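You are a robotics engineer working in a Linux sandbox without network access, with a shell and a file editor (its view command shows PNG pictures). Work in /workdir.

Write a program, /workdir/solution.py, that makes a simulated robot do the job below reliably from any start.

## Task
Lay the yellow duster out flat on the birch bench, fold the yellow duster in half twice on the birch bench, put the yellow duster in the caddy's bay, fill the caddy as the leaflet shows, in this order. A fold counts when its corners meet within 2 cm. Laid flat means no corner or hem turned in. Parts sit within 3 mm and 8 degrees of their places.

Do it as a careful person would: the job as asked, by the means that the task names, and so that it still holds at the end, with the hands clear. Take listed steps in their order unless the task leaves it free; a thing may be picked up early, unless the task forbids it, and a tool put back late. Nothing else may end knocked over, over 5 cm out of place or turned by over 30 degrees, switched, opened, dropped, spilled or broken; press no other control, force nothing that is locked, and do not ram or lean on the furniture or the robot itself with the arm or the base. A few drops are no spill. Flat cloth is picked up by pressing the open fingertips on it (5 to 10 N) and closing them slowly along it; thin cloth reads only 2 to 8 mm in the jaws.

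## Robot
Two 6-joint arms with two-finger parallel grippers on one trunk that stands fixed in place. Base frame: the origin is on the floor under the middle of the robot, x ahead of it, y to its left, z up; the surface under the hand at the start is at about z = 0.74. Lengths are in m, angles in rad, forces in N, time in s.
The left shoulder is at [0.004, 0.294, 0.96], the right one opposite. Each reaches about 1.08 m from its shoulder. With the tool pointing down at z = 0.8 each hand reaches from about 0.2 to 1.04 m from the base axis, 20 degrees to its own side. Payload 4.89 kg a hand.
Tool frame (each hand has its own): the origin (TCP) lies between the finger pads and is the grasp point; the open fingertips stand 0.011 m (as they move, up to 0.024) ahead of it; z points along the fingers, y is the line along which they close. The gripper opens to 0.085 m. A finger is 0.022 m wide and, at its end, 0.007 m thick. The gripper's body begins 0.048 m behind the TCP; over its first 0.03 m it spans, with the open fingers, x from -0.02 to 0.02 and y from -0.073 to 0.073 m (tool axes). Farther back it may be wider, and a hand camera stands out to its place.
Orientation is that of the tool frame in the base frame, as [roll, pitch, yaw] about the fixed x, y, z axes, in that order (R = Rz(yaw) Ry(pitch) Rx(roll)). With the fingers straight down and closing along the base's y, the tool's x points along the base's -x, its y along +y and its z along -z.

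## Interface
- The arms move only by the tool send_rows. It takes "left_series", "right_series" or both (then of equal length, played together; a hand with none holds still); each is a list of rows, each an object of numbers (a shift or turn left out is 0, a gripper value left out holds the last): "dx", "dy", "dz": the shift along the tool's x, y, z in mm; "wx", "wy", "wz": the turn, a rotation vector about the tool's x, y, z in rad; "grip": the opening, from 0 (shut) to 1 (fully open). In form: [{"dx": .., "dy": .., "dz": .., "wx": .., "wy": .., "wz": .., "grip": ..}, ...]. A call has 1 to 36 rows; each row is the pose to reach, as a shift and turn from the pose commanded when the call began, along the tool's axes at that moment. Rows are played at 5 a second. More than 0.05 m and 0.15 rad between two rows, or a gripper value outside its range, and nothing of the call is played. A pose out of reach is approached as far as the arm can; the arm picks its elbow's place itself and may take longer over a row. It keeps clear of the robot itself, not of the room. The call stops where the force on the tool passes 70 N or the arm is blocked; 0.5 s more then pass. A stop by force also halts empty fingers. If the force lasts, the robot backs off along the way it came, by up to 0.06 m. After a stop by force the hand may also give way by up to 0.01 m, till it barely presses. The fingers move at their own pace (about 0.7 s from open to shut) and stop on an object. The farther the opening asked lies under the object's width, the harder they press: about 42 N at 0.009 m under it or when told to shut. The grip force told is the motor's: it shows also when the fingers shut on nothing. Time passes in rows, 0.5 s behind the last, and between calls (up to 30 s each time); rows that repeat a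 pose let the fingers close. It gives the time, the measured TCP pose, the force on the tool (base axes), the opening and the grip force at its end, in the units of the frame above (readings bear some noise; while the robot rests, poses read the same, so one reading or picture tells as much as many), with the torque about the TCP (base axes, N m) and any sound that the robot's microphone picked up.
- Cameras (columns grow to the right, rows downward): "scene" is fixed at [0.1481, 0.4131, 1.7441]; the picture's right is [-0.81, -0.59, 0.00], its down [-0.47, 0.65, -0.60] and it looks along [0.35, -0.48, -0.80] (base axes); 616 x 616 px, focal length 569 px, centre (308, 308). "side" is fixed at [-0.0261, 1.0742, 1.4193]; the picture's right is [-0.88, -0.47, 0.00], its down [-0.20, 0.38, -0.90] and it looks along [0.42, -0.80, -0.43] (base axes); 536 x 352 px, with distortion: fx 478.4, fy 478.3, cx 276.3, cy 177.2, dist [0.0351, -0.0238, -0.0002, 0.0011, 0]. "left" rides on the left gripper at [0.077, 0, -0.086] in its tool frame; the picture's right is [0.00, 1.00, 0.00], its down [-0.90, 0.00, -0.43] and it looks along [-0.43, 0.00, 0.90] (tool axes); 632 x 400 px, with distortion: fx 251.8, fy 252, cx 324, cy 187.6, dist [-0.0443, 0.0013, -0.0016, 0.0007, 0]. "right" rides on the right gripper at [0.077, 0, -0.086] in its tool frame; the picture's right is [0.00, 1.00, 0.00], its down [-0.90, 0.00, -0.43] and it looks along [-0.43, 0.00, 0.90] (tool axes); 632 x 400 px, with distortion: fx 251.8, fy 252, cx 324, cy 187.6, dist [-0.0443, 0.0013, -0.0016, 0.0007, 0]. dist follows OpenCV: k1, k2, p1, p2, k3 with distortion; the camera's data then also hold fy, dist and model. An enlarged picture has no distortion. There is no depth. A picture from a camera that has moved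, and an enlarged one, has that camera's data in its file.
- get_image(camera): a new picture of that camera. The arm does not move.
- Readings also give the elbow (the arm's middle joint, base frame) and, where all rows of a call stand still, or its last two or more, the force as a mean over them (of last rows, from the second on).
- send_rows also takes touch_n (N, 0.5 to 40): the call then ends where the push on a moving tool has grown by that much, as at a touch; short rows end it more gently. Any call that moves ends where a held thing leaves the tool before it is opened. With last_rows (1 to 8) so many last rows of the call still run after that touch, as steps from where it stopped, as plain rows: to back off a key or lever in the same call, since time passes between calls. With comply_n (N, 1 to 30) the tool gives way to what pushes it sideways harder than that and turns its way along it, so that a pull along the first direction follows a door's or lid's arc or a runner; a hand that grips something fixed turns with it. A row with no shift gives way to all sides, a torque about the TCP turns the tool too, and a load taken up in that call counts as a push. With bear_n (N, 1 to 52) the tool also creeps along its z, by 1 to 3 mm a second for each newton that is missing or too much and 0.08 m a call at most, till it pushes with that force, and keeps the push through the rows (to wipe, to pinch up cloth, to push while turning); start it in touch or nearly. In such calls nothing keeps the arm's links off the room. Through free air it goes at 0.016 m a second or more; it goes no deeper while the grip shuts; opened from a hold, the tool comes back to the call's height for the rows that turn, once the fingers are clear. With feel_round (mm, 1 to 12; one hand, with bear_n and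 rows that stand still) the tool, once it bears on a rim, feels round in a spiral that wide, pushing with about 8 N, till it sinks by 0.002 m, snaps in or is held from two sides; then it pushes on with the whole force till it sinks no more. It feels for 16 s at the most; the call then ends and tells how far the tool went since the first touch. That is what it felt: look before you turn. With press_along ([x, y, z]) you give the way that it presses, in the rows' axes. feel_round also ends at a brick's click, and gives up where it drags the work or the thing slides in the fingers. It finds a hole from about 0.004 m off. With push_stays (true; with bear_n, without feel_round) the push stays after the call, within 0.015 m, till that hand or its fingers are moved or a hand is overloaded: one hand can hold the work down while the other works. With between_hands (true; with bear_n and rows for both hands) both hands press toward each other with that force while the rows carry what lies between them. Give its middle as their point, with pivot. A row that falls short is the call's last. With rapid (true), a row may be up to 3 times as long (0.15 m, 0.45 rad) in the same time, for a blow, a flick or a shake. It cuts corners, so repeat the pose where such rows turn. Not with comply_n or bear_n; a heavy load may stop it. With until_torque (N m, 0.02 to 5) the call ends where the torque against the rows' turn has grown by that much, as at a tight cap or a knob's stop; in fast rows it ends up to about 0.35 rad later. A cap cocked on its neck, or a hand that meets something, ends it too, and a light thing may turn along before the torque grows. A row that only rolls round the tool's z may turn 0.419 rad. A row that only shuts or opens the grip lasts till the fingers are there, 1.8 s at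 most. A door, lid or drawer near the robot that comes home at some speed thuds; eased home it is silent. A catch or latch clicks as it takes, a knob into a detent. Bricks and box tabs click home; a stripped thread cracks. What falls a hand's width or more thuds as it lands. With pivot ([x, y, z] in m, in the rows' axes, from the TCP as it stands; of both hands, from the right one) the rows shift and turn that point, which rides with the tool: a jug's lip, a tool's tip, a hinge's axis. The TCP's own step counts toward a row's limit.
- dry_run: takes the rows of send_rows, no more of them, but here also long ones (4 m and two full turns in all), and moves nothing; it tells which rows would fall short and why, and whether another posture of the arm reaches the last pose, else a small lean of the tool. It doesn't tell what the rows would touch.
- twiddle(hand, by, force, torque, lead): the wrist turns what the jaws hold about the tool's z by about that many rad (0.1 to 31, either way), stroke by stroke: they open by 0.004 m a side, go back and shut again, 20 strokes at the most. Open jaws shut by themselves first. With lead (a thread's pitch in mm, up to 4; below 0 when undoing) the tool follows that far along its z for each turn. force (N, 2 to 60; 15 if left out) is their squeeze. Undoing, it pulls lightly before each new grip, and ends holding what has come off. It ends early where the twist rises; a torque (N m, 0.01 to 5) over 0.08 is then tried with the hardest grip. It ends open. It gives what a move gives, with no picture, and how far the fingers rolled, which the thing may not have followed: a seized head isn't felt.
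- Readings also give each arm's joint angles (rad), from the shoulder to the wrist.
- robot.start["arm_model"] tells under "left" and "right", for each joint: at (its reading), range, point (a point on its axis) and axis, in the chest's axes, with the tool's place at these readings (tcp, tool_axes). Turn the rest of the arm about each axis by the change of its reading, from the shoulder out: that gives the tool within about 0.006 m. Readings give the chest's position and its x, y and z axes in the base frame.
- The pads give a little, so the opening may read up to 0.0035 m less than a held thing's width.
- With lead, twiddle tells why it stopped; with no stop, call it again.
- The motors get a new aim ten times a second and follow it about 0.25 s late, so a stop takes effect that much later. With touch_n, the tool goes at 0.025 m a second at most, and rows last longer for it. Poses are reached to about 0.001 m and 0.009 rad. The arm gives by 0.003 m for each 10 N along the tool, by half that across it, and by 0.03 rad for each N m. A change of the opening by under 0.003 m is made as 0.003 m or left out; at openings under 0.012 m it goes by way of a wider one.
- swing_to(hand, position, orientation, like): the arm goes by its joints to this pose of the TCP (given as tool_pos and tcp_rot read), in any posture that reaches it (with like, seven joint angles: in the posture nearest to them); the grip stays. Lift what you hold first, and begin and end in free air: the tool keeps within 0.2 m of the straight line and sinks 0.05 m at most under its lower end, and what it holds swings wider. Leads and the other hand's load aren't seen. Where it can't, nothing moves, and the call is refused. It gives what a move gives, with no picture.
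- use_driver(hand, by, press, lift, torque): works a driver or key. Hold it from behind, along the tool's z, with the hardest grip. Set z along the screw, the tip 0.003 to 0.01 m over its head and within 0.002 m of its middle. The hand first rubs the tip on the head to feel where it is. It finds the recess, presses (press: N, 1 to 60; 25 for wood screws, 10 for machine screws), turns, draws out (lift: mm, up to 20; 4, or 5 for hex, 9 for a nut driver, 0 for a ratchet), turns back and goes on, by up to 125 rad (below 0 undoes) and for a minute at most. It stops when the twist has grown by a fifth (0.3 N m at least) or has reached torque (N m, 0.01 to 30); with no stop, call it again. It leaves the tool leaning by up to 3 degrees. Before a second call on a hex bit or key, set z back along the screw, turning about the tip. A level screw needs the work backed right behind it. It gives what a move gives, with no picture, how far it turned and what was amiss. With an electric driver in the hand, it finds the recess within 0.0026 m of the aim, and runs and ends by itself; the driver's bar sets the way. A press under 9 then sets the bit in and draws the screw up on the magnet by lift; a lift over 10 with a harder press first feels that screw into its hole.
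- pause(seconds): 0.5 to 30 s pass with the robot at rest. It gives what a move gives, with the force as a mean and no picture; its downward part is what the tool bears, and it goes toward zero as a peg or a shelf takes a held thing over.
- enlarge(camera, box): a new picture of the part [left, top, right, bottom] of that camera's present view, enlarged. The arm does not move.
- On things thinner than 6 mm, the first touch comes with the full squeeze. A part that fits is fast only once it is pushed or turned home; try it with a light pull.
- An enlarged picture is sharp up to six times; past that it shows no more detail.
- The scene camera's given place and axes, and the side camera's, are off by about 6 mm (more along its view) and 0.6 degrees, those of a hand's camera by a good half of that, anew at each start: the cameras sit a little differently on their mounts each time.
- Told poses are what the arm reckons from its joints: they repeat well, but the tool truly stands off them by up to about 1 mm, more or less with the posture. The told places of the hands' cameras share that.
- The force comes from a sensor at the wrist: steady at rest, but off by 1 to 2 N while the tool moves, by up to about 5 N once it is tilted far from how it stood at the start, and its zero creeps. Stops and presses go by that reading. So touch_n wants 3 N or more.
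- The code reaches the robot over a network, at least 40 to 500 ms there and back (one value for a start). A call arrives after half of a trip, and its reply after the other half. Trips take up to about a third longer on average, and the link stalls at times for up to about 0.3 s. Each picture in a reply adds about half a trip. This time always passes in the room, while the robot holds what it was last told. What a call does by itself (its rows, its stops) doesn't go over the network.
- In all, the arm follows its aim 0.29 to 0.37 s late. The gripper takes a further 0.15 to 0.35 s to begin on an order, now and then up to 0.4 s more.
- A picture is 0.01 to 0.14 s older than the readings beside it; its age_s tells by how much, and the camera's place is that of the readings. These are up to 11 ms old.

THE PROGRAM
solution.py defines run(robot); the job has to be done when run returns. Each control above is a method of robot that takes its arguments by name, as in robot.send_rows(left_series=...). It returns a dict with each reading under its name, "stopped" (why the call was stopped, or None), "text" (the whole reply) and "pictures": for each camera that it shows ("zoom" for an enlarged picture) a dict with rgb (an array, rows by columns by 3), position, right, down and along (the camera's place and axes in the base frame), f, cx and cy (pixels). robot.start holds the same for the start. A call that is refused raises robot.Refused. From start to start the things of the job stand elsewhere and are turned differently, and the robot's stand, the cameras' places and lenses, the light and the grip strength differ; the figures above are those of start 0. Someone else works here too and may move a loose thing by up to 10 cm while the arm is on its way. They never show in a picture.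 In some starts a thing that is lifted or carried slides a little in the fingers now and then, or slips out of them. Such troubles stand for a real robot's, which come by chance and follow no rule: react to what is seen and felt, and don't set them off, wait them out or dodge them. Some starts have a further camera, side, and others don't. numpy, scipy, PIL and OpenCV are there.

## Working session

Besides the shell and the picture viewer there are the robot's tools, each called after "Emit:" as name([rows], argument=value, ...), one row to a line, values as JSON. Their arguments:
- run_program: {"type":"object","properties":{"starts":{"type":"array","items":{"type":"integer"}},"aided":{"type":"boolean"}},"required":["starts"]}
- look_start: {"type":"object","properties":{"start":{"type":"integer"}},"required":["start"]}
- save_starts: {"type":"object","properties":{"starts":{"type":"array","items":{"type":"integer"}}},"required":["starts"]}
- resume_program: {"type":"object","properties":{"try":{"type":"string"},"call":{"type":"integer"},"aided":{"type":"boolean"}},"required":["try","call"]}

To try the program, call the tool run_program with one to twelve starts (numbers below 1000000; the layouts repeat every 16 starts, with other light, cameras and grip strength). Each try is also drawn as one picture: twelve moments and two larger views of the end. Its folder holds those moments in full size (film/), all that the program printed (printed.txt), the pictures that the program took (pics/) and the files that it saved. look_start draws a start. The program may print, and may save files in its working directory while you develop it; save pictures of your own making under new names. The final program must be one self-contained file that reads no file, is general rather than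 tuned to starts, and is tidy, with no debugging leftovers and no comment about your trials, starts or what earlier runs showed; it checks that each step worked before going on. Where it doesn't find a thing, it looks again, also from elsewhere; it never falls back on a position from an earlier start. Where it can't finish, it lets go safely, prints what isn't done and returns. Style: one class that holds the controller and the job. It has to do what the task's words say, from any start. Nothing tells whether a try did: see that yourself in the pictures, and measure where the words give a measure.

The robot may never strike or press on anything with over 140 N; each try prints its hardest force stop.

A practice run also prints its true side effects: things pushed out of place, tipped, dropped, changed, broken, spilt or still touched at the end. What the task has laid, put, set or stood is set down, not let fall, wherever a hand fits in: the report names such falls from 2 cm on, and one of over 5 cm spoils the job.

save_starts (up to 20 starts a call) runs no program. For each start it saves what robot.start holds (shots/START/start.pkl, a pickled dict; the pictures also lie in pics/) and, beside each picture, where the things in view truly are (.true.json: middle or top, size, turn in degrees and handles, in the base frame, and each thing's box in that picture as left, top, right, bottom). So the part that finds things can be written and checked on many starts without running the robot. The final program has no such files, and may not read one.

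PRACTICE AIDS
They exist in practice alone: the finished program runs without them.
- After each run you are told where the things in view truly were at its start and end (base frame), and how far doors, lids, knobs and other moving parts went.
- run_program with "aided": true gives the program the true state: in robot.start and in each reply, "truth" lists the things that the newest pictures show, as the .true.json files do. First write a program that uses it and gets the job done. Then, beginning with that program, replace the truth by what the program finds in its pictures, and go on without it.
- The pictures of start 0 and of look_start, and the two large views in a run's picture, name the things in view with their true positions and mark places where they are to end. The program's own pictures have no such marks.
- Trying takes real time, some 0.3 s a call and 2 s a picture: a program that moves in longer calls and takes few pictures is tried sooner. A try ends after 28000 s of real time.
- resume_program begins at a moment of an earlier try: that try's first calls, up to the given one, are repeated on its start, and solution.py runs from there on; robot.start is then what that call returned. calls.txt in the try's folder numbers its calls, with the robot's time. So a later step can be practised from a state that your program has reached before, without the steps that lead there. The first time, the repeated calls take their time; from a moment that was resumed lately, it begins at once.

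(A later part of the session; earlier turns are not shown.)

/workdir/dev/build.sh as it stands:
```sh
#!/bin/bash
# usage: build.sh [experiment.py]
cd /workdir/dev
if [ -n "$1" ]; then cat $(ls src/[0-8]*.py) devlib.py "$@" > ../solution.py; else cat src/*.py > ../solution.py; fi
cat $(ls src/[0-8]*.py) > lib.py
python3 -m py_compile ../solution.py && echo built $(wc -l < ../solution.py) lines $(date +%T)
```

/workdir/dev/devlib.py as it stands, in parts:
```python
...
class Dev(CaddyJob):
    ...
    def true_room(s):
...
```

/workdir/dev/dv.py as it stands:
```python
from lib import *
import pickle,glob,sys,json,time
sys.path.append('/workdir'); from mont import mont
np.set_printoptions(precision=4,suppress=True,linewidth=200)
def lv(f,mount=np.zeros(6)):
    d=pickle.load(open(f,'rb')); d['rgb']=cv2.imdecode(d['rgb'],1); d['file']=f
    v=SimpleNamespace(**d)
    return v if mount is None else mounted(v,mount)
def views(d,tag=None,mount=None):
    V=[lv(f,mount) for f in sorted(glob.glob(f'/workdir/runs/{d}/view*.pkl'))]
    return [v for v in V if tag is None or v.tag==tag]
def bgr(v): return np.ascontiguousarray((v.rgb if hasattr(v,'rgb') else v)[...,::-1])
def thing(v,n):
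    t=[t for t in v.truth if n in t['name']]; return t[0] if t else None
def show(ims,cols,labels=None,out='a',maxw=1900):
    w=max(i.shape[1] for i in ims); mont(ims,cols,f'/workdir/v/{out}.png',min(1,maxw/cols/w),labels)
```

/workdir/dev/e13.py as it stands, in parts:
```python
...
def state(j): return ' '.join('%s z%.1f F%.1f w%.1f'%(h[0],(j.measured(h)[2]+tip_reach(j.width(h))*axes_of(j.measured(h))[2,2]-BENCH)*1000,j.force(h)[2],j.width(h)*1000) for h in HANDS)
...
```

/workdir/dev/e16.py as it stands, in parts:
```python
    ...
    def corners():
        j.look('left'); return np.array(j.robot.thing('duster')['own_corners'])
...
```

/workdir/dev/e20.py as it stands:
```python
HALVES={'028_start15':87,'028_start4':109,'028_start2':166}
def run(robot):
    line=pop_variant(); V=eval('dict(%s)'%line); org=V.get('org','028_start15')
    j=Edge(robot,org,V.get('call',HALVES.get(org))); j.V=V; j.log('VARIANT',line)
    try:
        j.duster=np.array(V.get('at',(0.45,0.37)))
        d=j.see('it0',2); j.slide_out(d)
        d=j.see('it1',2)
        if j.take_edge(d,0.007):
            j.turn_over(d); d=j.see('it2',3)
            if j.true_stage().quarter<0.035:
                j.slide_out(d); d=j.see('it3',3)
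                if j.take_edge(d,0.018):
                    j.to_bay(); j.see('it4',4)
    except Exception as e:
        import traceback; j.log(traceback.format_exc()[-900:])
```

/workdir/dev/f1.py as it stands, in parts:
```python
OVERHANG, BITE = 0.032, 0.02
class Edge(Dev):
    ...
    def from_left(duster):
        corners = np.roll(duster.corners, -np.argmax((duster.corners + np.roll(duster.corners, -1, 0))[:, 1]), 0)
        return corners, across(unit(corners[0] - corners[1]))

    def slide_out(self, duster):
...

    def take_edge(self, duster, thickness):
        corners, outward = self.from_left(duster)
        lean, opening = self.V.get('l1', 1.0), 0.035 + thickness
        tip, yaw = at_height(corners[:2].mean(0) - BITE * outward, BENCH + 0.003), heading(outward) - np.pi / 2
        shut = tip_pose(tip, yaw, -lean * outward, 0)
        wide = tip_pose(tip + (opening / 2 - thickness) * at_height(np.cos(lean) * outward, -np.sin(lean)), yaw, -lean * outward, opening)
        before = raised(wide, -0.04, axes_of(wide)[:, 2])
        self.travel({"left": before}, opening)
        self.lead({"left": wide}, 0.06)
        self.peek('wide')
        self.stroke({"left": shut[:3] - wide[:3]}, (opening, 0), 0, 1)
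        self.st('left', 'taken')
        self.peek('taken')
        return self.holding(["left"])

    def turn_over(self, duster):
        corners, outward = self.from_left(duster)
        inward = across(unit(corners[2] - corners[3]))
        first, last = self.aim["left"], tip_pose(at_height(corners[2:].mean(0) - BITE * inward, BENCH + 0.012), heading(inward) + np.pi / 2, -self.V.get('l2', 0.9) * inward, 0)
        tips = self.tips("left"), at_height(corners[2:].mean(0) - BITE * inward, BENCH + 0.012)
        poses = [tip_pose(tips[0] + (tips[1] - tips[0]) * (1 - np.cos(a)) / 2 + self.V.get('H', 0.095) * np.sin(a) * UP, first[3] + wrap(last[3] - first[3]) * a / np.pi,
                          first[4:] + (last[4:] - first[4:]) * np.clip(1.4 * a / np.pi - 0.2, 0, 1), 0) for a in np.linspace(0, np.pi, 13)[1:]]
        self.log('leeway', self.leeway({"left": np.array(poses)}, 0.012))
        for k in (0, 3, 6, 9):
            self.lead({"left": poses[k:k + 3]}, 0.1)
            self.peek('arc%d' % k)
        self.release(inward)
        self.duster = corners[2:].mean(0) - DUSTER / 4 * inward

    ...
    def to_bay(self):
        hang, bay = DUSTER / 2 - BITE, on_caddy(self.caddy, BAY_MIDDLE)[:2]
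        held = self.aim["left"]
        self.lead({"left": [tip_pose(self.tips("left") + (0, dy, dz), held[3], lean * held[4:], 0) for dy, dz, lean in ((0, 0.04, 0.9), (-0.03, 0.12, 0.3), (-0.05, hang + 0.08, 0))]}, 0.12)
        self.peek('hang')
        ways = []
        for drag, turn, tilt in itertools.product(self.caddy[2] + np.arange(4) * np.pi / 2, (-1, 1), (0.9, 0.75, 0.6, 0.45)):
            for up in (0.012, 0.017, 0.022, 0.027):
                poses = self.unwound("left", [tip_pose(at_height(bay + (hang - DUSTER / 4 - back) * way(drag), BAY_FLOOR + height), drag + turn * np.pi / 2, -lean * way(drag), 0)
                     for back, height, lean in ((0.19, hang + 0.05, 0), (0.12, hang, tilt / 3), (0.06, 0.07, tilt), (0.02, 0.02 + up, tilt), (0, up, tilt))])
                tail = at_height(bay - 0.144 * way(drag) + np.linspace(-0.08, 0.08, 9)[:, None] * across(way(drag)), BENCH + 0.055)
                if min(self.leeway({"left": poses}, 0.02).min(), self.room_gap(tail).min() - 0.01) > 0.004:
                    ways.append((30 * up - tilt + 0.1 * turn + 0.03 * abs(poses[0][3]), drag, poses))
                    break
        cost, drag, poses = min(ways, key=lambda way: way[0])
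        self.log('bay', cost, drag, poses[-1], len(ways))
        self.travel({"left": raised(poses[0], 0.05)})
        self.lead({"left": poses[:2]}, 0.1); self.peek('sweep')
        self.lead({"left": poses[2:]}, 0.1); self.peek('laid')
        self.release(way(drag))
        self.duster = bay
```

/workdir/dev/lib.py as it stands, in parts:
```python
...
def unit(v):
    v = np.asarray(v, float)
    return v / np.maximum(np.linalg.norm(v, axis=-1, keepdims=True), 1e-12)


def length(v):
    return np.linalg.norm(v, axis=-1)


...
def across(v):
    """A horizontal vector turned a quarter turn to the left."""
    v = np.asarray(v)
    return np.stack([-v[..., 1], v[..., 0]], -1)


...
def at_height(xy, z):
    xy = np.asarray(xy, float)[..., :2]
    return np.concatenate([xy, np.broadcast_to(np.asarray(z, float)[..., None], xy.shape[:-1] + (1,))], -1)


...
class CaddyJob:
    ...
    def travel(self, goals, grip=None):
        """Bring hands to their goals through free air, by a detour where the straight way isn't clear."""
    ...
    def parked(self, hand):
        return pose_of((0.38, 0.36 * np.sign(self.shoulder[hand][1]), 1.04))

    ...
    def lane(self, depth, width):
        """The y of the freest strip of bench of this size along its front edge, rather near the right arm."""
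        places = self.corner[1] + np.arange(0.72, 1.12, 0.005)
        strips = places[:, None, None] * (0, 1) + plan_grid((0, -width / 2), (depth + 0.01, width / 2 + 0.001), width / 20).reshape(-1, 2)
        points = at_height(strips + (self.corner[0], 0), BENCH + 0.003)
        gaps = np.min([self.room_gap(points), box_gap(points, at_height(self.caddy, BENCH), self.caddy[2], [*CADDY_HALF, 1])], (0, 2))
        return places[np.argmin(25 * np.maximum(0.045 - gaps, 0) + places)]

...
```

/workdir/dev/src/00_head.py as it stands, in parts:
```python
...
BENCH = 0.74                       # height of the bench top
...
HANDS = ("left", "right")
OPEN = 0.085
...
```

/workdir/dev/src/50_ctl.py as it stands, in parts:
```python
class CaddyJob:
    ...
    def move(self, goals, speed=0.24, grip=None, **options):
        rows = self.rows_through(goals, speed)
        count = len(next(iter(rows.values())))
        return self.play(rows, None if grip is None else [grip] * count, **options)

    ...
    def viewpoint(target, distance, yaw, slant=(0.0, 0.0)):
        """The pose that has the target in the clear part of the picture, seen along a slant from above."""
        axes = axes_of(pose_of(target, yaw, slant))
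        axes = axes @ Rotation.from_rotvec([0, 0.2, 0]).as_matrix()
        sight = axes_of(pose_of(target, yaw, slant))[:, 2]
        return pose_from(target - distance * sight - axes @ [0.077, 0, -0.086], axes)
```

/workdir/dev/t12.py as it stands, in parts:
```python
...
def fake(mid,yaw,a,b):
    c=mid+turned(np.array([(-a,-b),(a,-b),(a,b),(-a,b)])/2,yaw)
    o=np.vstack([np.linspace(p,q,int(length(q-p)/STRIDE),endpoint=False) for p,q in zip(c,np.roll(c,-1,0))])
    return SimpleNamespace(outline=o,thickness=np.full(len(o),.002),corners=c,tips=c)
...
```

```bash
cd /workdir/dev; cat > mock.py <<'E'
from t12 import *
class M(R):
    def __init__(s,k):
        super().__init__(k); s.state=dict(s.start); s.t=0; s.cmd={h:(np.array(s.start[h+'_tool_pos']),Rotation.from_euler('xyz',s.start[h+'_tcp_rot'])) for h in HANDS}
    def send_rows(s,**k):
        for h in HANDS:
            rows=k.get(h+'_series')
            if not rows: continue
            p,r=s.cmd[h]; lp,lr=p,r
            for row in rows:
                q=p+r.apply([row['dx'],row['dy'],row['dz']])/1000; w=r*Rotation.from_rotvec([row['wx'],row['wy'],row['wz']])
                assert length(q-lp)<=.05 and (lr.inv()*w).magnitude()<=.15,('row too long',length(q-lp),(lr.inv()*w).magnitude())
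                lp,lr=q,w
                if 'grip' in row: s.state[h+'_grip_width']=max(row['grip']*OPEN,.003)
            s.cmd[h]=lp,lr; s.state[h+'_tool_pos']=lp; s.state[h+'_tcp_rot']=lr.as_euler('xyz'); n=len(rows)
        s.t+=n*.2+.7
        return {**s.state,'stopped':None,'text':'time_s','time_s':s.t}
E
cat > t47.py <<'E'
from mock import *
exec(open('f1.py').read())
import traceback
for k in map(int,sys.argv[1:]):
    j=Edge(M(k)); L=[]; j.log=lambda *a:L.append(a)
    try: j.true_room()
    except Exception as e: print(k,'no truth',e); continue
    j.move({h:j.parked(h) for h in HANDS}); o=j.corner+(0,1.31)
    try:
        j.slide_out(fake(np.array([j.corner[0]+.1,j.lane(.3,.295)]),0.03,.137,.275))
        d=fake(o+(.105,.032-.1375),0,.137,.275); j.travel({'left':j.viewpoint(at_height(o+(.1,-.1),BENCH),.4,0)})
        j.take_edge(d,.007); j.turn_over(d)
        j.slide_out(fake(o+(.105,-.175),0,.137,.14))
        d=fake(o+(.105,.032-.07),0,.137,.14); j.take_edge(d,.018); j.to_bay()
        print(k,j.caddy.round(2),[ (a[0],a[1].min().round(3)) if a[0]=='leeway' else a for a in L if a[0] in('leeway','bay')],round(j.robot.t))
    except Exception: print(k,traceback.format_exc()[-500:])
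E
time python3 t47.py $(seq 0 15)
```

```text
0 [ 0.48  0.05 -0.69] [('leeway', np.float64(0.013)), ('bay', np.float64(-0.16927170315992804), np.float64(0.8798530987924945), array([ 0.5649,  0.1568,  0.7891, -0.6909, -0.5735, -0.6936]), 23)] 82
1 [ 0.6  -0.04 -1.63] [('leeway', np.float64(0.013)), ('bay', np.float64(-0.188211078606065), np.float64(1.5111656136637273), array([ 0.6669,  0.0286,  0.7891, -0.0596, -0.0536, -0.8984]), 20)] 84
2 [ 0.47  0.02 -1.45] [('leeway', np.float64(0.013)), ('bay', np.float64(-0.18643478966296714), np.float64(1.6896366713626616), array([ 0.5295,  0.0932,  0.7891,  0.1188,  0.1067, -0.8937]), 28)] 83
3 [ 0.58 -0.03 -1.6 ] [('leeway', np.float64(0.013)), ('bay', np.float64(-0.18910474345998682), np.float64(1.5409544421277872), array([ 0.645 ,  0.0347,  0.7891, -0.0298, -0.0269, -0.8996]), 20)] 84
4 [ 0.58  0.02 -1.48] [('leeway', np.float64(0.013)), ('bay', np.float64(-0.18732058021020342), np.float64(1.6601103197881186), array([ 0.6437,  0.0914,  0.7891,  0.0893,  0.0803, -0.8964]), 25)] 83
5 [ 0.6   0.03 -1.57] [('leeway', np.float64(0.013)), ('bay', np.float64(-0.19000000000000009), np.float64(1.5707963267948966), array([ 0.665 ,  0.0947,  0.7891,  0.    , -0.    , -0.9   ]), 23)] 83
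6 [ 0.49  0.02 -1.74] [('leeway', np.float64(0.013)), ('bay', np.float64(-0.1850455396775613), np.float64(1.4056476493802699), array([ 0.5642,  0.0778,  0.7891, -0.1651, -0.148 , -0.8878]), 20)] 83
7 [ 0.55 -0.01  1.51] [('leeway', np.float64(0.013)), ('bay', np.float64(-0.188211078606065), np.float64(1.5111656136637275), array([ 0.4832,  0.0636,  0.7891, -0.0596, -0.0536, -0.8984]), 28)] 84
8 [ 0.54 -0.07 -3.02] [('leeway', np.float64(0.013)), ('bay', np.float64(-0.18643478966296714), np.float64(1.6896366713626616), array([ 0.5412, -0.0717,  0.7867,  0.1188,  0.0889, -0.7447]), 22)] 83
9 [ 0.56 -0.02 -1.53] [('leeway', np.float64(0.013)), ('bay', np.float64(-0.1886576130563616), np.float64(1.6155425582495122), array([ 0.6249,  0.0517,  0.7891,  0.0447,  0.0403, -0.8991]), 24)] 84
10 [ 0.42 -0.02 -3.2 ] [('leeway', np.float64(0.013)), ('bay', np.float64(-0.188211078606065), np.float64(1.511165613663727), array([ 0.4209, -0.0217,  0.7867, -0.0596, -0.0447, -0.7487]), 24)] 83
11 [ 0.48  0.   -1.65] [('leeway', np.float64(0.013)), ('bay', np.float64(-0.18776533629358363), np.float64(1.496307536581015), array([ 0.5559,  0.0666,  0.7891, -0.0745, -0.067 , -0.8975]), 17)] 83
12 [ 0.56  0.   -1.5 ] [('leeway', np.float64(0.013)), ('bay', np.float64(-0.18776533629358363), np.float64(1.645285117008778), array([ 0.6268,  0.0735,  0.7891,  0.0745,  0.067 , -0.8975]), 28)] 83
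13 [ 0.53  0.04 -0.63] [('leeway', np.float64(0.013)), ('bay', np.float64(-0.17123544879282324), np.float64(0.9453112865556684), array([ 0.6109,  0.1442,  0.7891, -0.6255, -0.5269, -0.7296]), 23)] 82
14 [ 0.6  -0.06 -1.57] [('leeway', np.float64(0.013)), ('bay', np.float64(-0.19000000000000009), np.float64(1.5707963267948966), array([ 0.667 ,  0.0057,  0.7891,  0.    , -0.    , -0.9   ]), 16)] 84
15 [ 0.54  0.05 -1.72] [('leeway', np.float64(0.013)), ('bay', np.float64(-0.18548885715978605), np.float64(1.420424898787762), array([ 0.6124,  0.1099,  0.7891, -0.1504, -0.1348, -0.8898]), 20)] 83
real	0m4.016s
user	0m4.087s
sys	0m0.104s
```

```bash
cd /workdir/dev; sed -i 's/30 \* up - tilt/50 * up - tilt/' f1.py; ./build.sh f1.py e20.py; cat queue.txt
```

```text
built 2016 lines 01:57:38
peek=1
```

Emit:
resume_program(try="028_start15", call=87, aided=true)

```text
start 15: the program ran to its end; ended at 272 s after 52 calls; force stops 0; side effects: none; picture: runs/048_start15/film.png
truly, at the start (base frame, m): yellow duster middle [0.599, 0.35, 0.756], its own corners [[0.588, 0.31, 0.741], [0.511, 0.343, 0.741], [0.551, 0.268, 0.773], [0.739, 0.335, 0.741]], 29% lying open; birch bench top [0.735, 0.07, 0.74], turned 90.0 degrees; caddy's bay top [0.602, 0.043, 0.747], turned -99.0 degrees; finishing caddy middle [0.536, 0.053, 0.754], turned -99.0 degrees; pine stain bottle middle [0.648, -0.205, 0.783], turned -121.0 degrees; cherry stain bottle middle [0.427, -0.345, 0.783], turned 84.0 degrees; mahogany stain bottle middle [0.4, -0.224, 0.783], turned 73.0 degrees; walnut stain bottle middle [0.562, -0.301, 0.783], turned -120.0 degrees; ebony stain bottle middle [0.549, -0.364, 0.783], turned -178.0 degrees; clear wax jar middle [0.39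, -0.279, 0.772], turned -5.0 degrees; dark wax jar middle [0.555, -0.193, 0.772], turned 19.0 degrees; gilt cream jar middle [0.481, -0.27, 0.772], turned -93.0 degrees; stubby wax brush middle [0.622, -0.245, 0.81], turned -93.0 degrees; stubby wax brush middle [0.619, -0.309, 0.81], turned -93.0 degrees; caddy leaflet middle [0.857, 0.058, 0.873], turned -98.0 degrees; stain board middle [0.516, -0.272, 0.756], turned -93.0 degrees
truly, at the end (base frame, m): yellow duster middle [0.439, 0.539, 0.744], its own corners [[0.41, 0.46, 0.741], [0.374, 0.48, 0.744], [0.372, 0.479, 0.743], [0.389, 0.469, 0.746]], 27% lying open; birch bench top [0.735, 0.07, 0.74], turned 90.0 degrees; caddy's bay top [0.602, 0.043, 0.747], turned -99.0 degrees; finishing caddy middle [0.536, 0.053, 0.754], turned -99.0 degrees; pine stain bottle middle [0.648, -0.205, 0.783], turned -121.0 degrees; cherry stain bottle middle [0.427, -0.345, 0.783], turned 84.0 degrees; mahogany stain bottle middle [0.4, -0.224, 0.783], turned 73.0 degrees; walnut stain bottle middle [0.562, -0.301, 0.783], turned -120.0 degrees; ebony stain bottle middle [0.549, -0.364, 0.783], turned -178.0 degrees; clear wax jar middle [0.39, -0.279, 0.772], turned -5.0 degrees; dark wax jar middle [0.555, -0.193, 0.772], turned 19.0 degrees; gilt cream jar middle [0.481, -0.27, 0.772], turned -93.0 degrees; stubby wax brush middle [0.622, -0.245, 0.81], turned -93.0 degrees; stubby wax brush middle [0.619, -0.309, 0.81], turned -93.0 degrees; teal t-shirt middle [0.703, 0.595, 0.774], its own corners (two of the hem, then the upper outer ends) [[0.772, 0.595, 0.742], [0.716, 0.595, 0.741], [0.675, 0.689, 0.741], [0.762, 0.513, 0.745]], the middle of its top edge [0.612, 0.601, 0.741], 21% lying open; stain board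 middle [0.516, -0.272, 0.756], turned -93.0 degrees
```

```bash
cd /workdir/runs; cut -c1-260 048*/log.txt
```

```text
[0 0] VARIANT peek=1
[11 204] SHAPE it0 stage 2 area 0.501 sides [137 135 274 277] gap 3 skew -4 h90 3 TRUE open 0.52 half 5 quarter 275 top 7 cz 5 bay 0
[11 204] C it0 (49,-215,5) (51,-490,4) (49,-490,3) (51,-218,1) tips [ 173. -274.  302.] w 85.1
[11 204]    seen [[184.0, -219.0], [47.0, -216.0], [52.0, -493.0], [187.0, -493.0]]
[14 216] slid left [ 0.4333  0.7017  0.7524  1.5726 -0.0036 -0.002 ] err [0. 0. 0.] F [ 0.5 -2.2  4.5] w 0.0851
[26 233] SHAPE it1 stage 2 area 0.490 sides [137 134 266 277] gap 6 skew -14 h90 3 TRUE open 0.50 half 8 quarter 275 top 6 cz 4 bay 0
[26 233] C it1 (38,29,-4) (44,-246,4) (42,-246,3) (40,24,-10) tips [164. -31. 302.] w 85.1
[26 233]    seen [[173.0, 18.0], [36.0, 28.0], [44.0, -249.0], [179.0, -247.0]]
[29 239] C wide (38,29,-4) (44,-246,4) (42,-246,3) (40,24,-10) tips [104.  11.  -9.] w 41.6
[30 243] taken left [ 0.4346  0.749   0.7554 -0.0626 -0.0625 -0.9966] err [-0.0245  0.5401 -0.695 ] F [ 0.3  4.3 -3.4] w 0.0023
[31 243] C taken (39,30,8) (44,-245,4) (42,-246,3) (41,28,-2) tips [103.   3.   3.] w 2.3
[31 243] leeway [0.0563 0.0677 0.0897 0.1251 0.1525 0.158  0.1555 0.1376 0.1051 0.0657 0.0371 0.0127]
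[33 245] C arc0 (54,11,68) (44,-245,4) (42,-246,3) (62,13,55) tips [104. -31.  71.] w 2.3
[35 247] C arc3 (41,-108,126) (44,-245,4) (42,-246,3) (45,-96,120) tips [ 107. -113.  102.] w 2.3
[37 250] C arc6 (73,-241,68) (44,-245,4) (42,-246,3) (59,-230,72) tips [ 110. -194.   78.] w 2.3
[39 252] C arc9 (80,-265,4) (44,-245,4) (42,-246,3) (61,-255,8) tips [ 111. -228.   12.] w 2.3
[52 272] SHAPE it2 stage 3 area 0.256 sides [137 140 139 138] gap 13 skew -5 h90 17 TRUE open 0.27 half 23 quarter 43 top 19 cz 6 bay 0
[52 272] C it2 (80,-265,1) (44,-245,4) (42,-246,3) (59,-256,6) tips [ 168. -138.  193.] w 84.9
[52 272]    seen [[175.0, -111.0], [39.0, -123.0], [44.0, -260.0], [184.0, -250.0]]
```

```bash
cd /workdir/dev; cat > vp.py <<'E'
from dv import *
# vp.py COLS RUN tagprefix,...   first view of each matching tag (all for p*)
ims=[];lab=[]
for spec in sys.argv[2:]:
    run,pre=spec.split(':'); seen=set()
    for v in views(glob.glob('/workdir/runs/'+run+'*')[0].split('/')[-1]):
        if any(v.tag.startswith(p) for p in pre.split(',')):
            if v.tag[0]=='p': ims.append(bgr(v)); lab.append(v.tag)
            else:
                seen_n=sum(1 for s in seen if s[0]==v.tag); seen.add((v.tag,v.file))
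                if seen_n==int(os.environ.get('N',2)): ims.append(cv2.resize(bgr(v),(632,400))); lab.append(run[-3:]+v.tag)
show(ims,int(sys.argv[1]),lab,maxw=int(os.environ.get('W',1500)))
E
sed -i 's/^import pickle,glob,sys,json,time/import pickle,glob,sys,json,time,os/' dv.py; python3 vp.py 3 048:p,it1,it2
```

```text
(no output)
```

View /workdir/v/a.png

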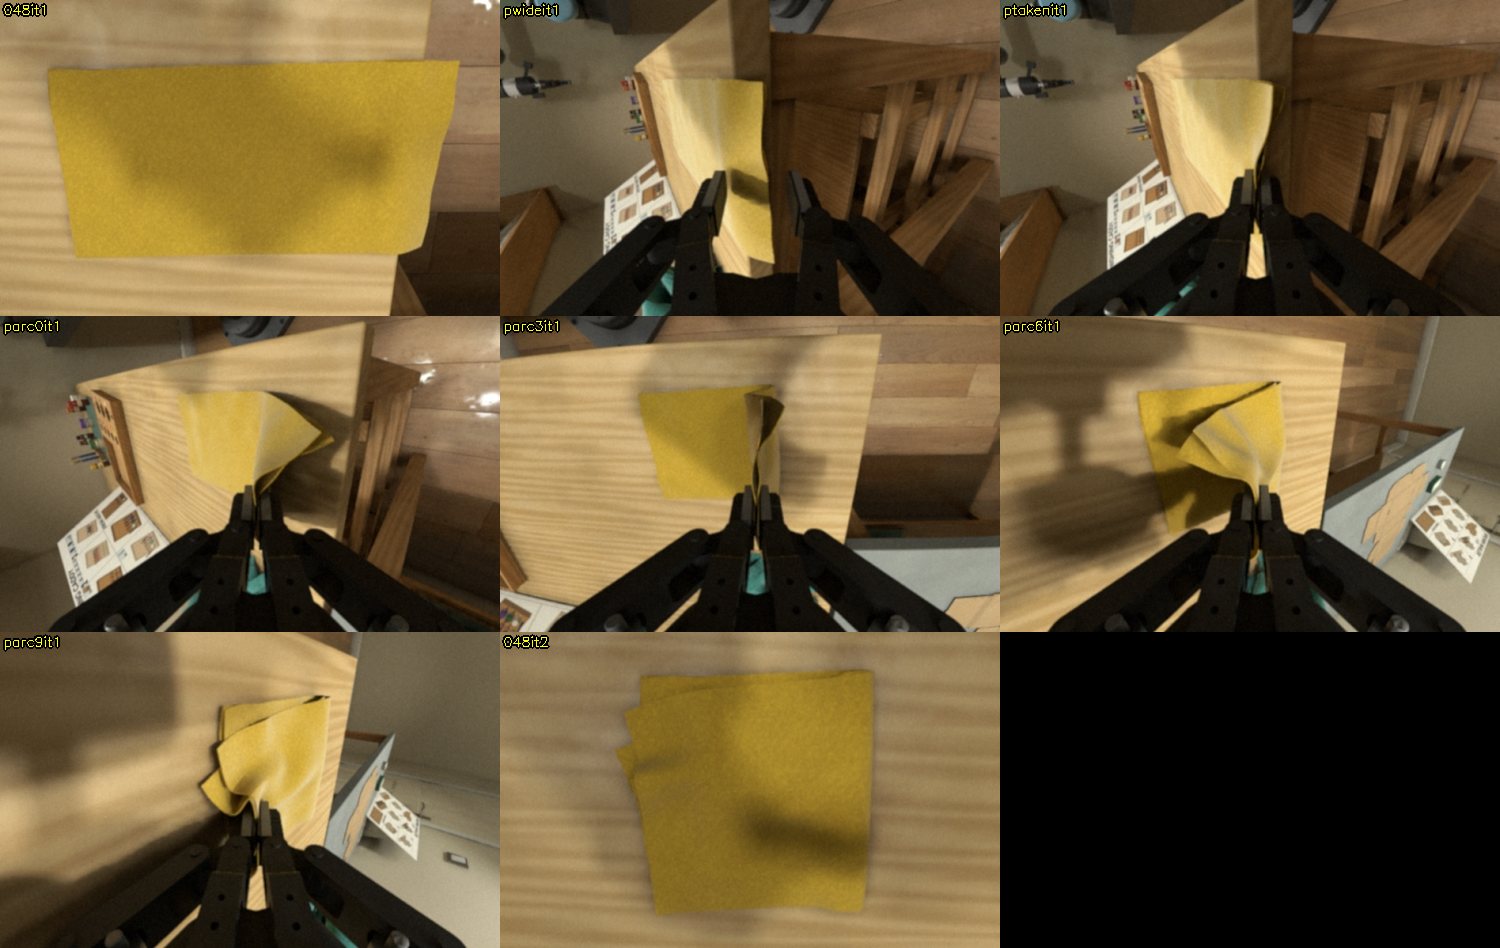

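```bash
cd /workdir/dev; python3 - <<'E'
s=open('f1.py').read()
s=s.replace("return corners, across(unit(corners[0] - corners[1]))","return corners, unit(corners[:2].sum(0) - corners[2:].sum(0))")
s=s.replace("def take_edge(self, duster, thickness):","def take_edge(self, duster, thickness, inset):")
s=s.replace("at_height(corners[:2].mean(0) - BITE * outward, BENCH + 0.003)","at_height(corners[1] - inset * across(outward) - BITE * outward, BENCH + 0.003)")
s=s.replace("def turn_over(self, duster):","def turn_over(self, duster, inset):")
s=s.replace("inward = across(unit(corners[2] - corners[3]))","inward = -outward\n        goal = at_height(corners[2] - inset * across(outward) - BITE * inward, BENCH + 0.012)")
s=s.replace("at_height(corners[2:].mean(0) - BITE * inward, BENCH + 0.012)","goal")
open('f1.py','w').write(s)
s=open('e20.py').read()
s=s.replace("j.take_edge(d,0.007)","j.take_edge(d,0.007,V['ins']/1000)").replace("j.turn_over(d)","j.turn_over(d,V['ins']/1000)").replace("j.take_edge(d,0.018)","j.take_edge(d,0.018,0.068)").replace("<0.035","<0.05")
open('e20.py','w').write(s)
E
./build.sh f1.py e20.py; echo "peek=1,ins=27" > queue.txt
```

```text
built 2017 lines 02:14:06
```

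Emit:
resume_program(try="028_start15", call=87, aided=true)

```text
start 15: the program ran to its end; ended at 350 s after 92 calls; force stops 0; side effects: none; picture: runs/049_start15/film.png
truly, at the start (base frame, m): yellow duster middle [0.599, 0.35, 0.756], its own corners [[0.588, 0.31, 0.741], [0.511, 0.343, 0.741], [0.551, 0.268, 0.773], [0.739, 0.335, 0.741]], 29% lying open; birch bench top [0.735, 0.07, 0.74], turned 90.0 degrees; caddy's bay top [0.602, 0.043, 0.747], turned -99.0 degrees; finishing caddy middle [0.536, 0.053, 0.754], turned -99.0 degrees; pine stain bottle middle [0.648, -0.205, 0.783], turned -121.0 degrees; cherry stain bottle middle [0.427, -0.345, 0.783], turned 84.0 degrees; mahogany stain bottle middle [0.4, -0.224, 0.783], turned 73.0 degrees; walnut stain bottle middle [0.562, -0.301, 0.783], turned -120.0 degrees; ebony stain bottle middle [0.549, -0.364, 0.783], turned -178.0 degrees; clear wax jar middle [0.39, -0.279, 0.772], turned -5.0 degrees; dark wax jar middle [0.555, -0.193, 0.772], turned 19.0 degrees; gilt cream jar middle [0.481, -0.27, 0.772], turned -93.0 degrees; stubby wax brush middle [0.622, -0.245, 0.81], turned -93.0 degrees; stubby wax brush middle [0.619, -0.309, 0.81], turned -93.0 degrees; caddy leaflet middle [0.857, 0.058, 0.873], turned -98.0 degrees; stain board middle [0.516, -0.272, 0.756], turned -93.0 degrees
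truly, at the end (base frame, m): yellow duster middle [0.607, 0.048, 0.75], its own corners [[0.527, -0.01, 0.748], [0.543, -0.007, 0.748], [0.54, 0.001, 0.748], [0.533, -0.006, 0.751]], 27% lying open; birch bench top [0.735, 0.07, 0.74], turned 90.0 degrees; caddy's bay top [0.602, 0.043, 0.747], turned -99.0 degrees; finishing caddy middle [0.536, 0.053, 0.754], turned -99.0 degrees; pine stain bottle middle [0.648, -0.205, 0.783], turned -121.0 degrees; cherry stain bottle middle [0.427, -0.345, 0.783], turned 84.0 degrees; mahogany stain bottle middle [0.4, -0.224, 0.783], turned 73.0 degrees; walnut stain bottle middle [0.562, -0.301, 0.783], turned -120.0 degrees; ebony stain bottle middle [0.549, -0.364, 0.783], turned -178.0 degrees; clear wax jar middle [0.39, -0.279, 0.772], turned -5.0 degrees; dark wax jar middle [0.555, -0.193, 0.772], turned 19.0 degrees; gilt cream jar middle [0.481, -0.27, 0.772], turned -93.0 degrees; stubby wax brush middle [0.622, -0.245, 0.81], turned -93.0 degrees; stubby wax brush middle [0.619, -0.309, 0.81], turned -93.0 degrees; caddy leaflet middle [0.857, 0.058, 0.873], turned -98.0 degrees; stain board middle [0.516, -0.272, 0.756], turned -93.0 degrees
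```

```bash
cd /workdir/runs; cut -c1-200 049*/log.txt; cd ../dev; python3 vp.py 4 049:p,it2,it3,it4
```

```text
[0 0] VARIANT peek=1,ins=27
[11 204] SHAPE it0 stage 2 area 0.501 sides [137 135 274 277] gap 3 skew -4 h90 3 TRUE open 0.52 half 5 quarter 275 top 7 cz 5 bay 0
[11 204] C it0 (49,-215,5) (51,-490,4) (49,-490,3) (51,-218,1) tips [ 173. -274.  302.] w 85.1
[11 204]    seen [[184.0, -219.0], [47.0, -216.0], [52.0, -493.0], [187.0, -493.0]]
[14 216] slid left [ 0.4332  0.7018  0.7522  1.5756 -0.0016 -0.004 ] err [0. 0. 0.] F [ 0.6 -1.   2.6] w 0.0851
[26 232] SHAPE it1 stage 2 area 0.487 sides [137 134 265 275] gap 5 skew -11 h90 4 TRUE open 0.49 half 7 quarter 274 top 6 cz 4 bay 0
[26 232] C it1 (37,29,-7) (38,-244,4) (36,-245,3) (39,25,-13) tips [161. -31. 299.] w 85.1
[26 232]    seen [[173.0, 17.0], [35.0, 27.0], [39.0, -248.0], [173.0, -248.0]]
[29 239] C wide (37,29,-7) (38,-244,4) (36,-245,3) (39,25,-13) tips [63. 15. -9.] w 41.6
[30 243] taken left [ 0.3928  0.7525  0.7566  0.0055  0.0079 -1.0006] err [0.3042 0.05   0.505 ] F [ 1.5  1.7 -0.2] w 0.0023
[31 243] C taken (41,21,23) (38,-242,4) (36,-243,3) (39,20,10) tips [63.  7.  3.] w 2.3
[31 243] leeway [0.0604 0.0677 0.0897 0.1252 0.1525 0.158  0.158  0.1376 0.1051 0.0657 0.0371 0.0127]
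[33 245] C arc0 (39,-18,92) (38,-242,4) (36,-243,3) (39,-17,83) tips [ 63. -27.  71.] w 2.3
[35 247] C arc3 (41,-117,124) (38,-242,4) (36,-243,3) (41,-109,118) tips [  64. -110.  102.] w 2.3
[37 249] C arc6 (43,-212,90) (38,-242,4) (36,-243,3) (43,-203,91) tips [  66. -193.   78.] w 2.3
[39 251] C arc9 (46,-251,16) (39,-243,4) (37,-244,3) (43,-241,22) tips [  66. -228.   12.] w 2.3
[52 272] SHAPE it2 stage 3 area 0.260 sides [134 144 141 145] gap 22 skew 5 h90 17 TRUE open 0.26 half 14 quarter 15 top 23 cz 4 bay 0
[52 272] C it2 (42,-257,1) (39,-243,2) (37,-244,1) (33,-246,4) tips [ 157. -140.  193.] w 85.1
[52 272]    seen [[31.0, -114.0], [31.0, -249.0], [175.0, -268.0], [171.0, -123.0]]
[55 283] slid left [ 0.435   0.7024  0.7531  1.5746 -0.0056 -0.004 ] err [0. 0. 0.] F [ 0.  -1.9  5.2] w 0.0851
[67 300] SHAPE it3 stage 3 area 0.254 sides [129 141 139 149] gap 21 skew 2 h90 11 TRUE open 0.27 half 13 quarter 16 top 21 cz 4 bay 0
[67 300] C it3 (43,-106,1) (41,-93,2) (39,-94,1) (33,-94,4) tips [160.   7. 193.] w 85.1
[67 300]    seen [[37.0, 30.0], [28.0, -99.0], [176.0, -118.0], [176.0, 23.0]]
[70 306] C wide (43,-106,1) (41,-93,2) (39,-94,1) (33,-94,4) tips [104.  13.  -4.] w 53.1
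[71 315] taken left [ 0.4343  0.754   0.7559 -0.0327 -0.0303 -1.0001] err [-0.6417  0.6526 -0.195 ] F [ 2.2  2.  -2.3] w 0.0124
[72 315] C taken (43,-105,1) (41,-92,2) (39,-93,1) (32,-93,4) tips [104.   8.   3.] w 12.4
[74 318] C hang (49,-50,79) (60,-41,85) (54,-34,86) (50,-64,91) tips [104. -42. 200.] w 3.7
[74 318] bay 0.05444647964782168 1.4225803385341727 [ 0.6147  0.1028  0.7808 -0.1482 -0.0665 -0.4451] 20
[77 326] C sweep (215,-790,14) (217,-776,29) (212,-743,10) (222,-787,20) tips [ 265. -751.  125.] w 3.7
[79 329] C laid (198,-735,8) (213,-732,8) (210,-724,8) (203,-731,11) tips [ 283. -633.   19.] w 3.9
[92 350] SHAPE it4 stage 4 area 0.268 sides [138 142 138 152] gap 14 skew -4 h90 13 TRUE open 0.27 half 9 quarter 17 top 23 cz 11 bay 1
[92 350] C it4 (197,-735,8) (213,-732,8) (210,-724,8) (203,-731,11) tips [ 334. -629.  200.] w 85.1
[92 350]    seen [[222.0, -599.0], [197.0, -735.0], [346.0, -761.0], [358.0, -619.0]]
```

View /workdir/v/a.png

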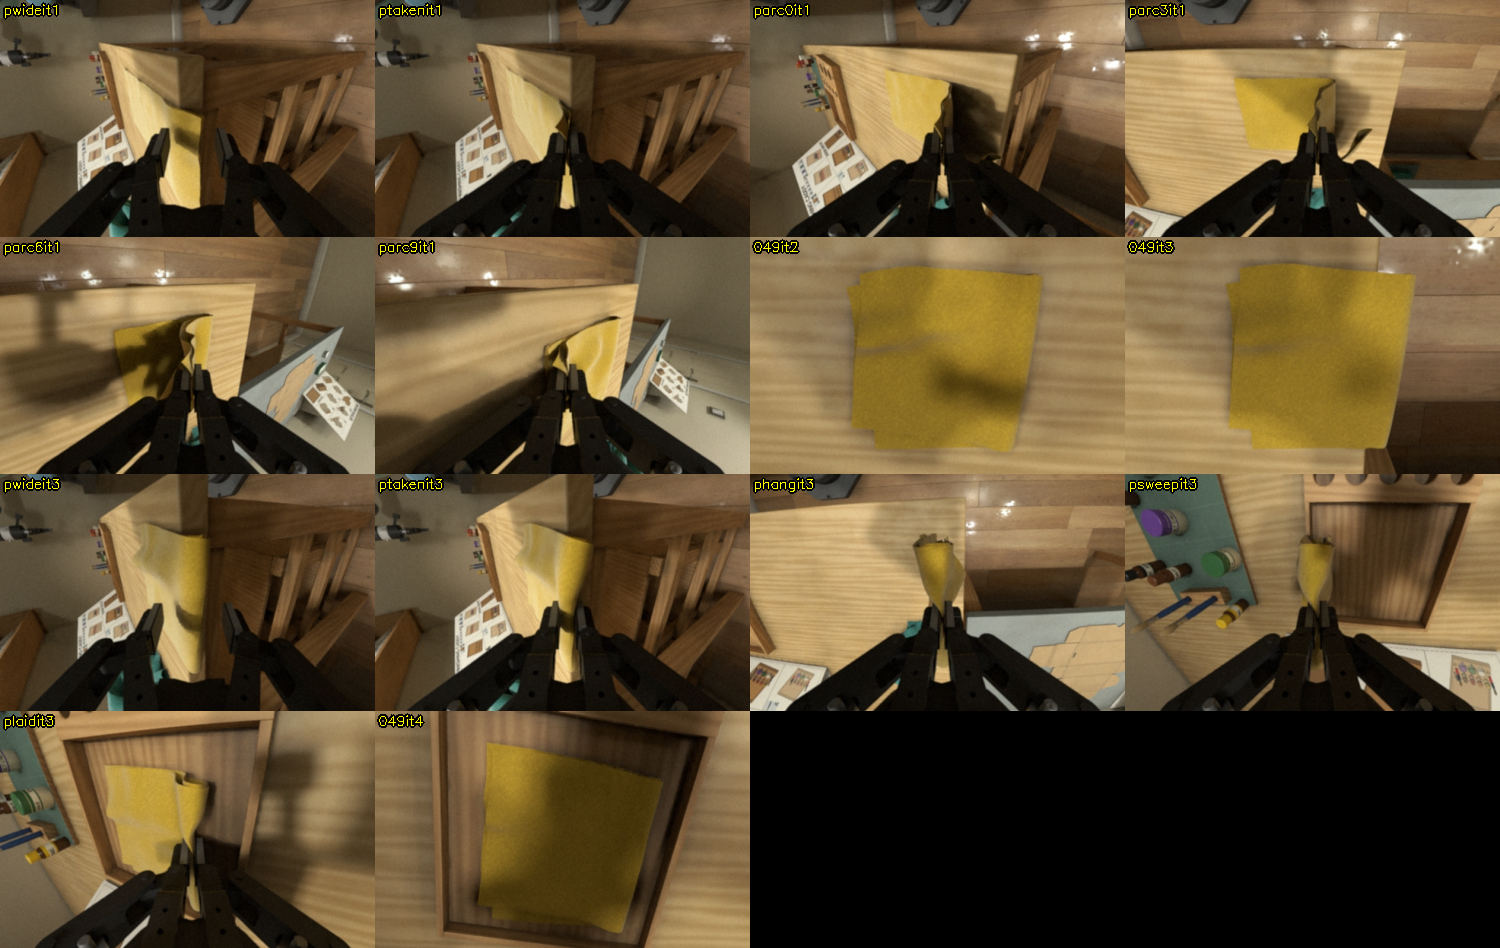

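```bash
cd /workdir/dev; cat vc.py; python3 vc.py 9 045_start114 045_start115 045_start123 045_start112
```

```text
from dv import *
import os
def states(d):
    V=views(d); out=[]
    for v in V: v.__dict__.update(vars(mounted(v,v.mount)))
    for tag in sorted({v.tag for v in V if v.tag[:2] in('it','fo')},key=lambda t:[v.tag for v in V].index(t)):
        W=[v for v in V if v.tag==tag]; f=W[-1].file.replace('view','note')
        out.append((tag,W,pickle.load(open(f,'rb')) if os.path.exists(f) else None))
    return out
def draw(W,note,half=0.19,hems=False):
    t=thing(W[0],'duster'); c=np.array(t['centre'][:2]); g=plan_grid(c-half,c+half,0.001)
    v=W[0]; im=bgr(sample(v.rgb,project(v,at_height(g,0.742))))[::-1,::-1].copy()
    P=lambda p:tuple(np.round((c+half-np.array(p[:2]))*1000-1).astype(int)[::-1])
    try:
        D=trace_duster(W[-4:],g,0.74); o,s=D.outline,D.thickness; im=bgr(sample(W[1].rgb,project(W[1],at_height(g,0.742))))[::-1,::-1].copy() if 0 else im
        for p,e in zip(o,s): cv2.circle(im,P(p),1,(0,255,0) if e<0.0025 else (255,255,0) if e<0.0045 else (255,0,0) if e<0.0085 else (0,0,255),-1)
        if hems: note=dict(hem=find_hems(D)[0][1],pinches={})
    except Exception as e: print(e)
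    for k,p in enumerate(t['own_corners']):
        cv2.circle(im,P(p),5,(255,255,255) if p[2]<0.744 else (255,0,255),1); cv2.putText(im,str(k),tuple(np.array(P(p))+6),0,0.45,(255,255,255),1)
    if note:
        if 'hem' in note: cv2.line(im,P(note['hem'][0][0]),P(note['hem'][1][0]),(0,0,0),1)
        for h,p in note['pinches'].items():
            q=p[:3]+0.022*axes_of(p)[:,2]; y=axes_of(p)[:,1]*0.02; cv2.line(im,P(q-y),P(q+y),(0,0,0),3); cv2.putText(im,h[0],P(q),0,0.5,(0,255,255),1)
    return im,t['lies_open']
if __name__=='__main__':
    ims=[];lab=[]
    for d in sys.argv[2:]:
        last=None
        for tag,W,note in states(d):
            t=thing(W[0],'duster')
            if not t: continue
            last=t['own_corners']
            im,o=draw(W,note); ims.append(im); lab.append(f'{d} {tag} {o}')
    show(ims,int(sys.argv[1]),lab)
```

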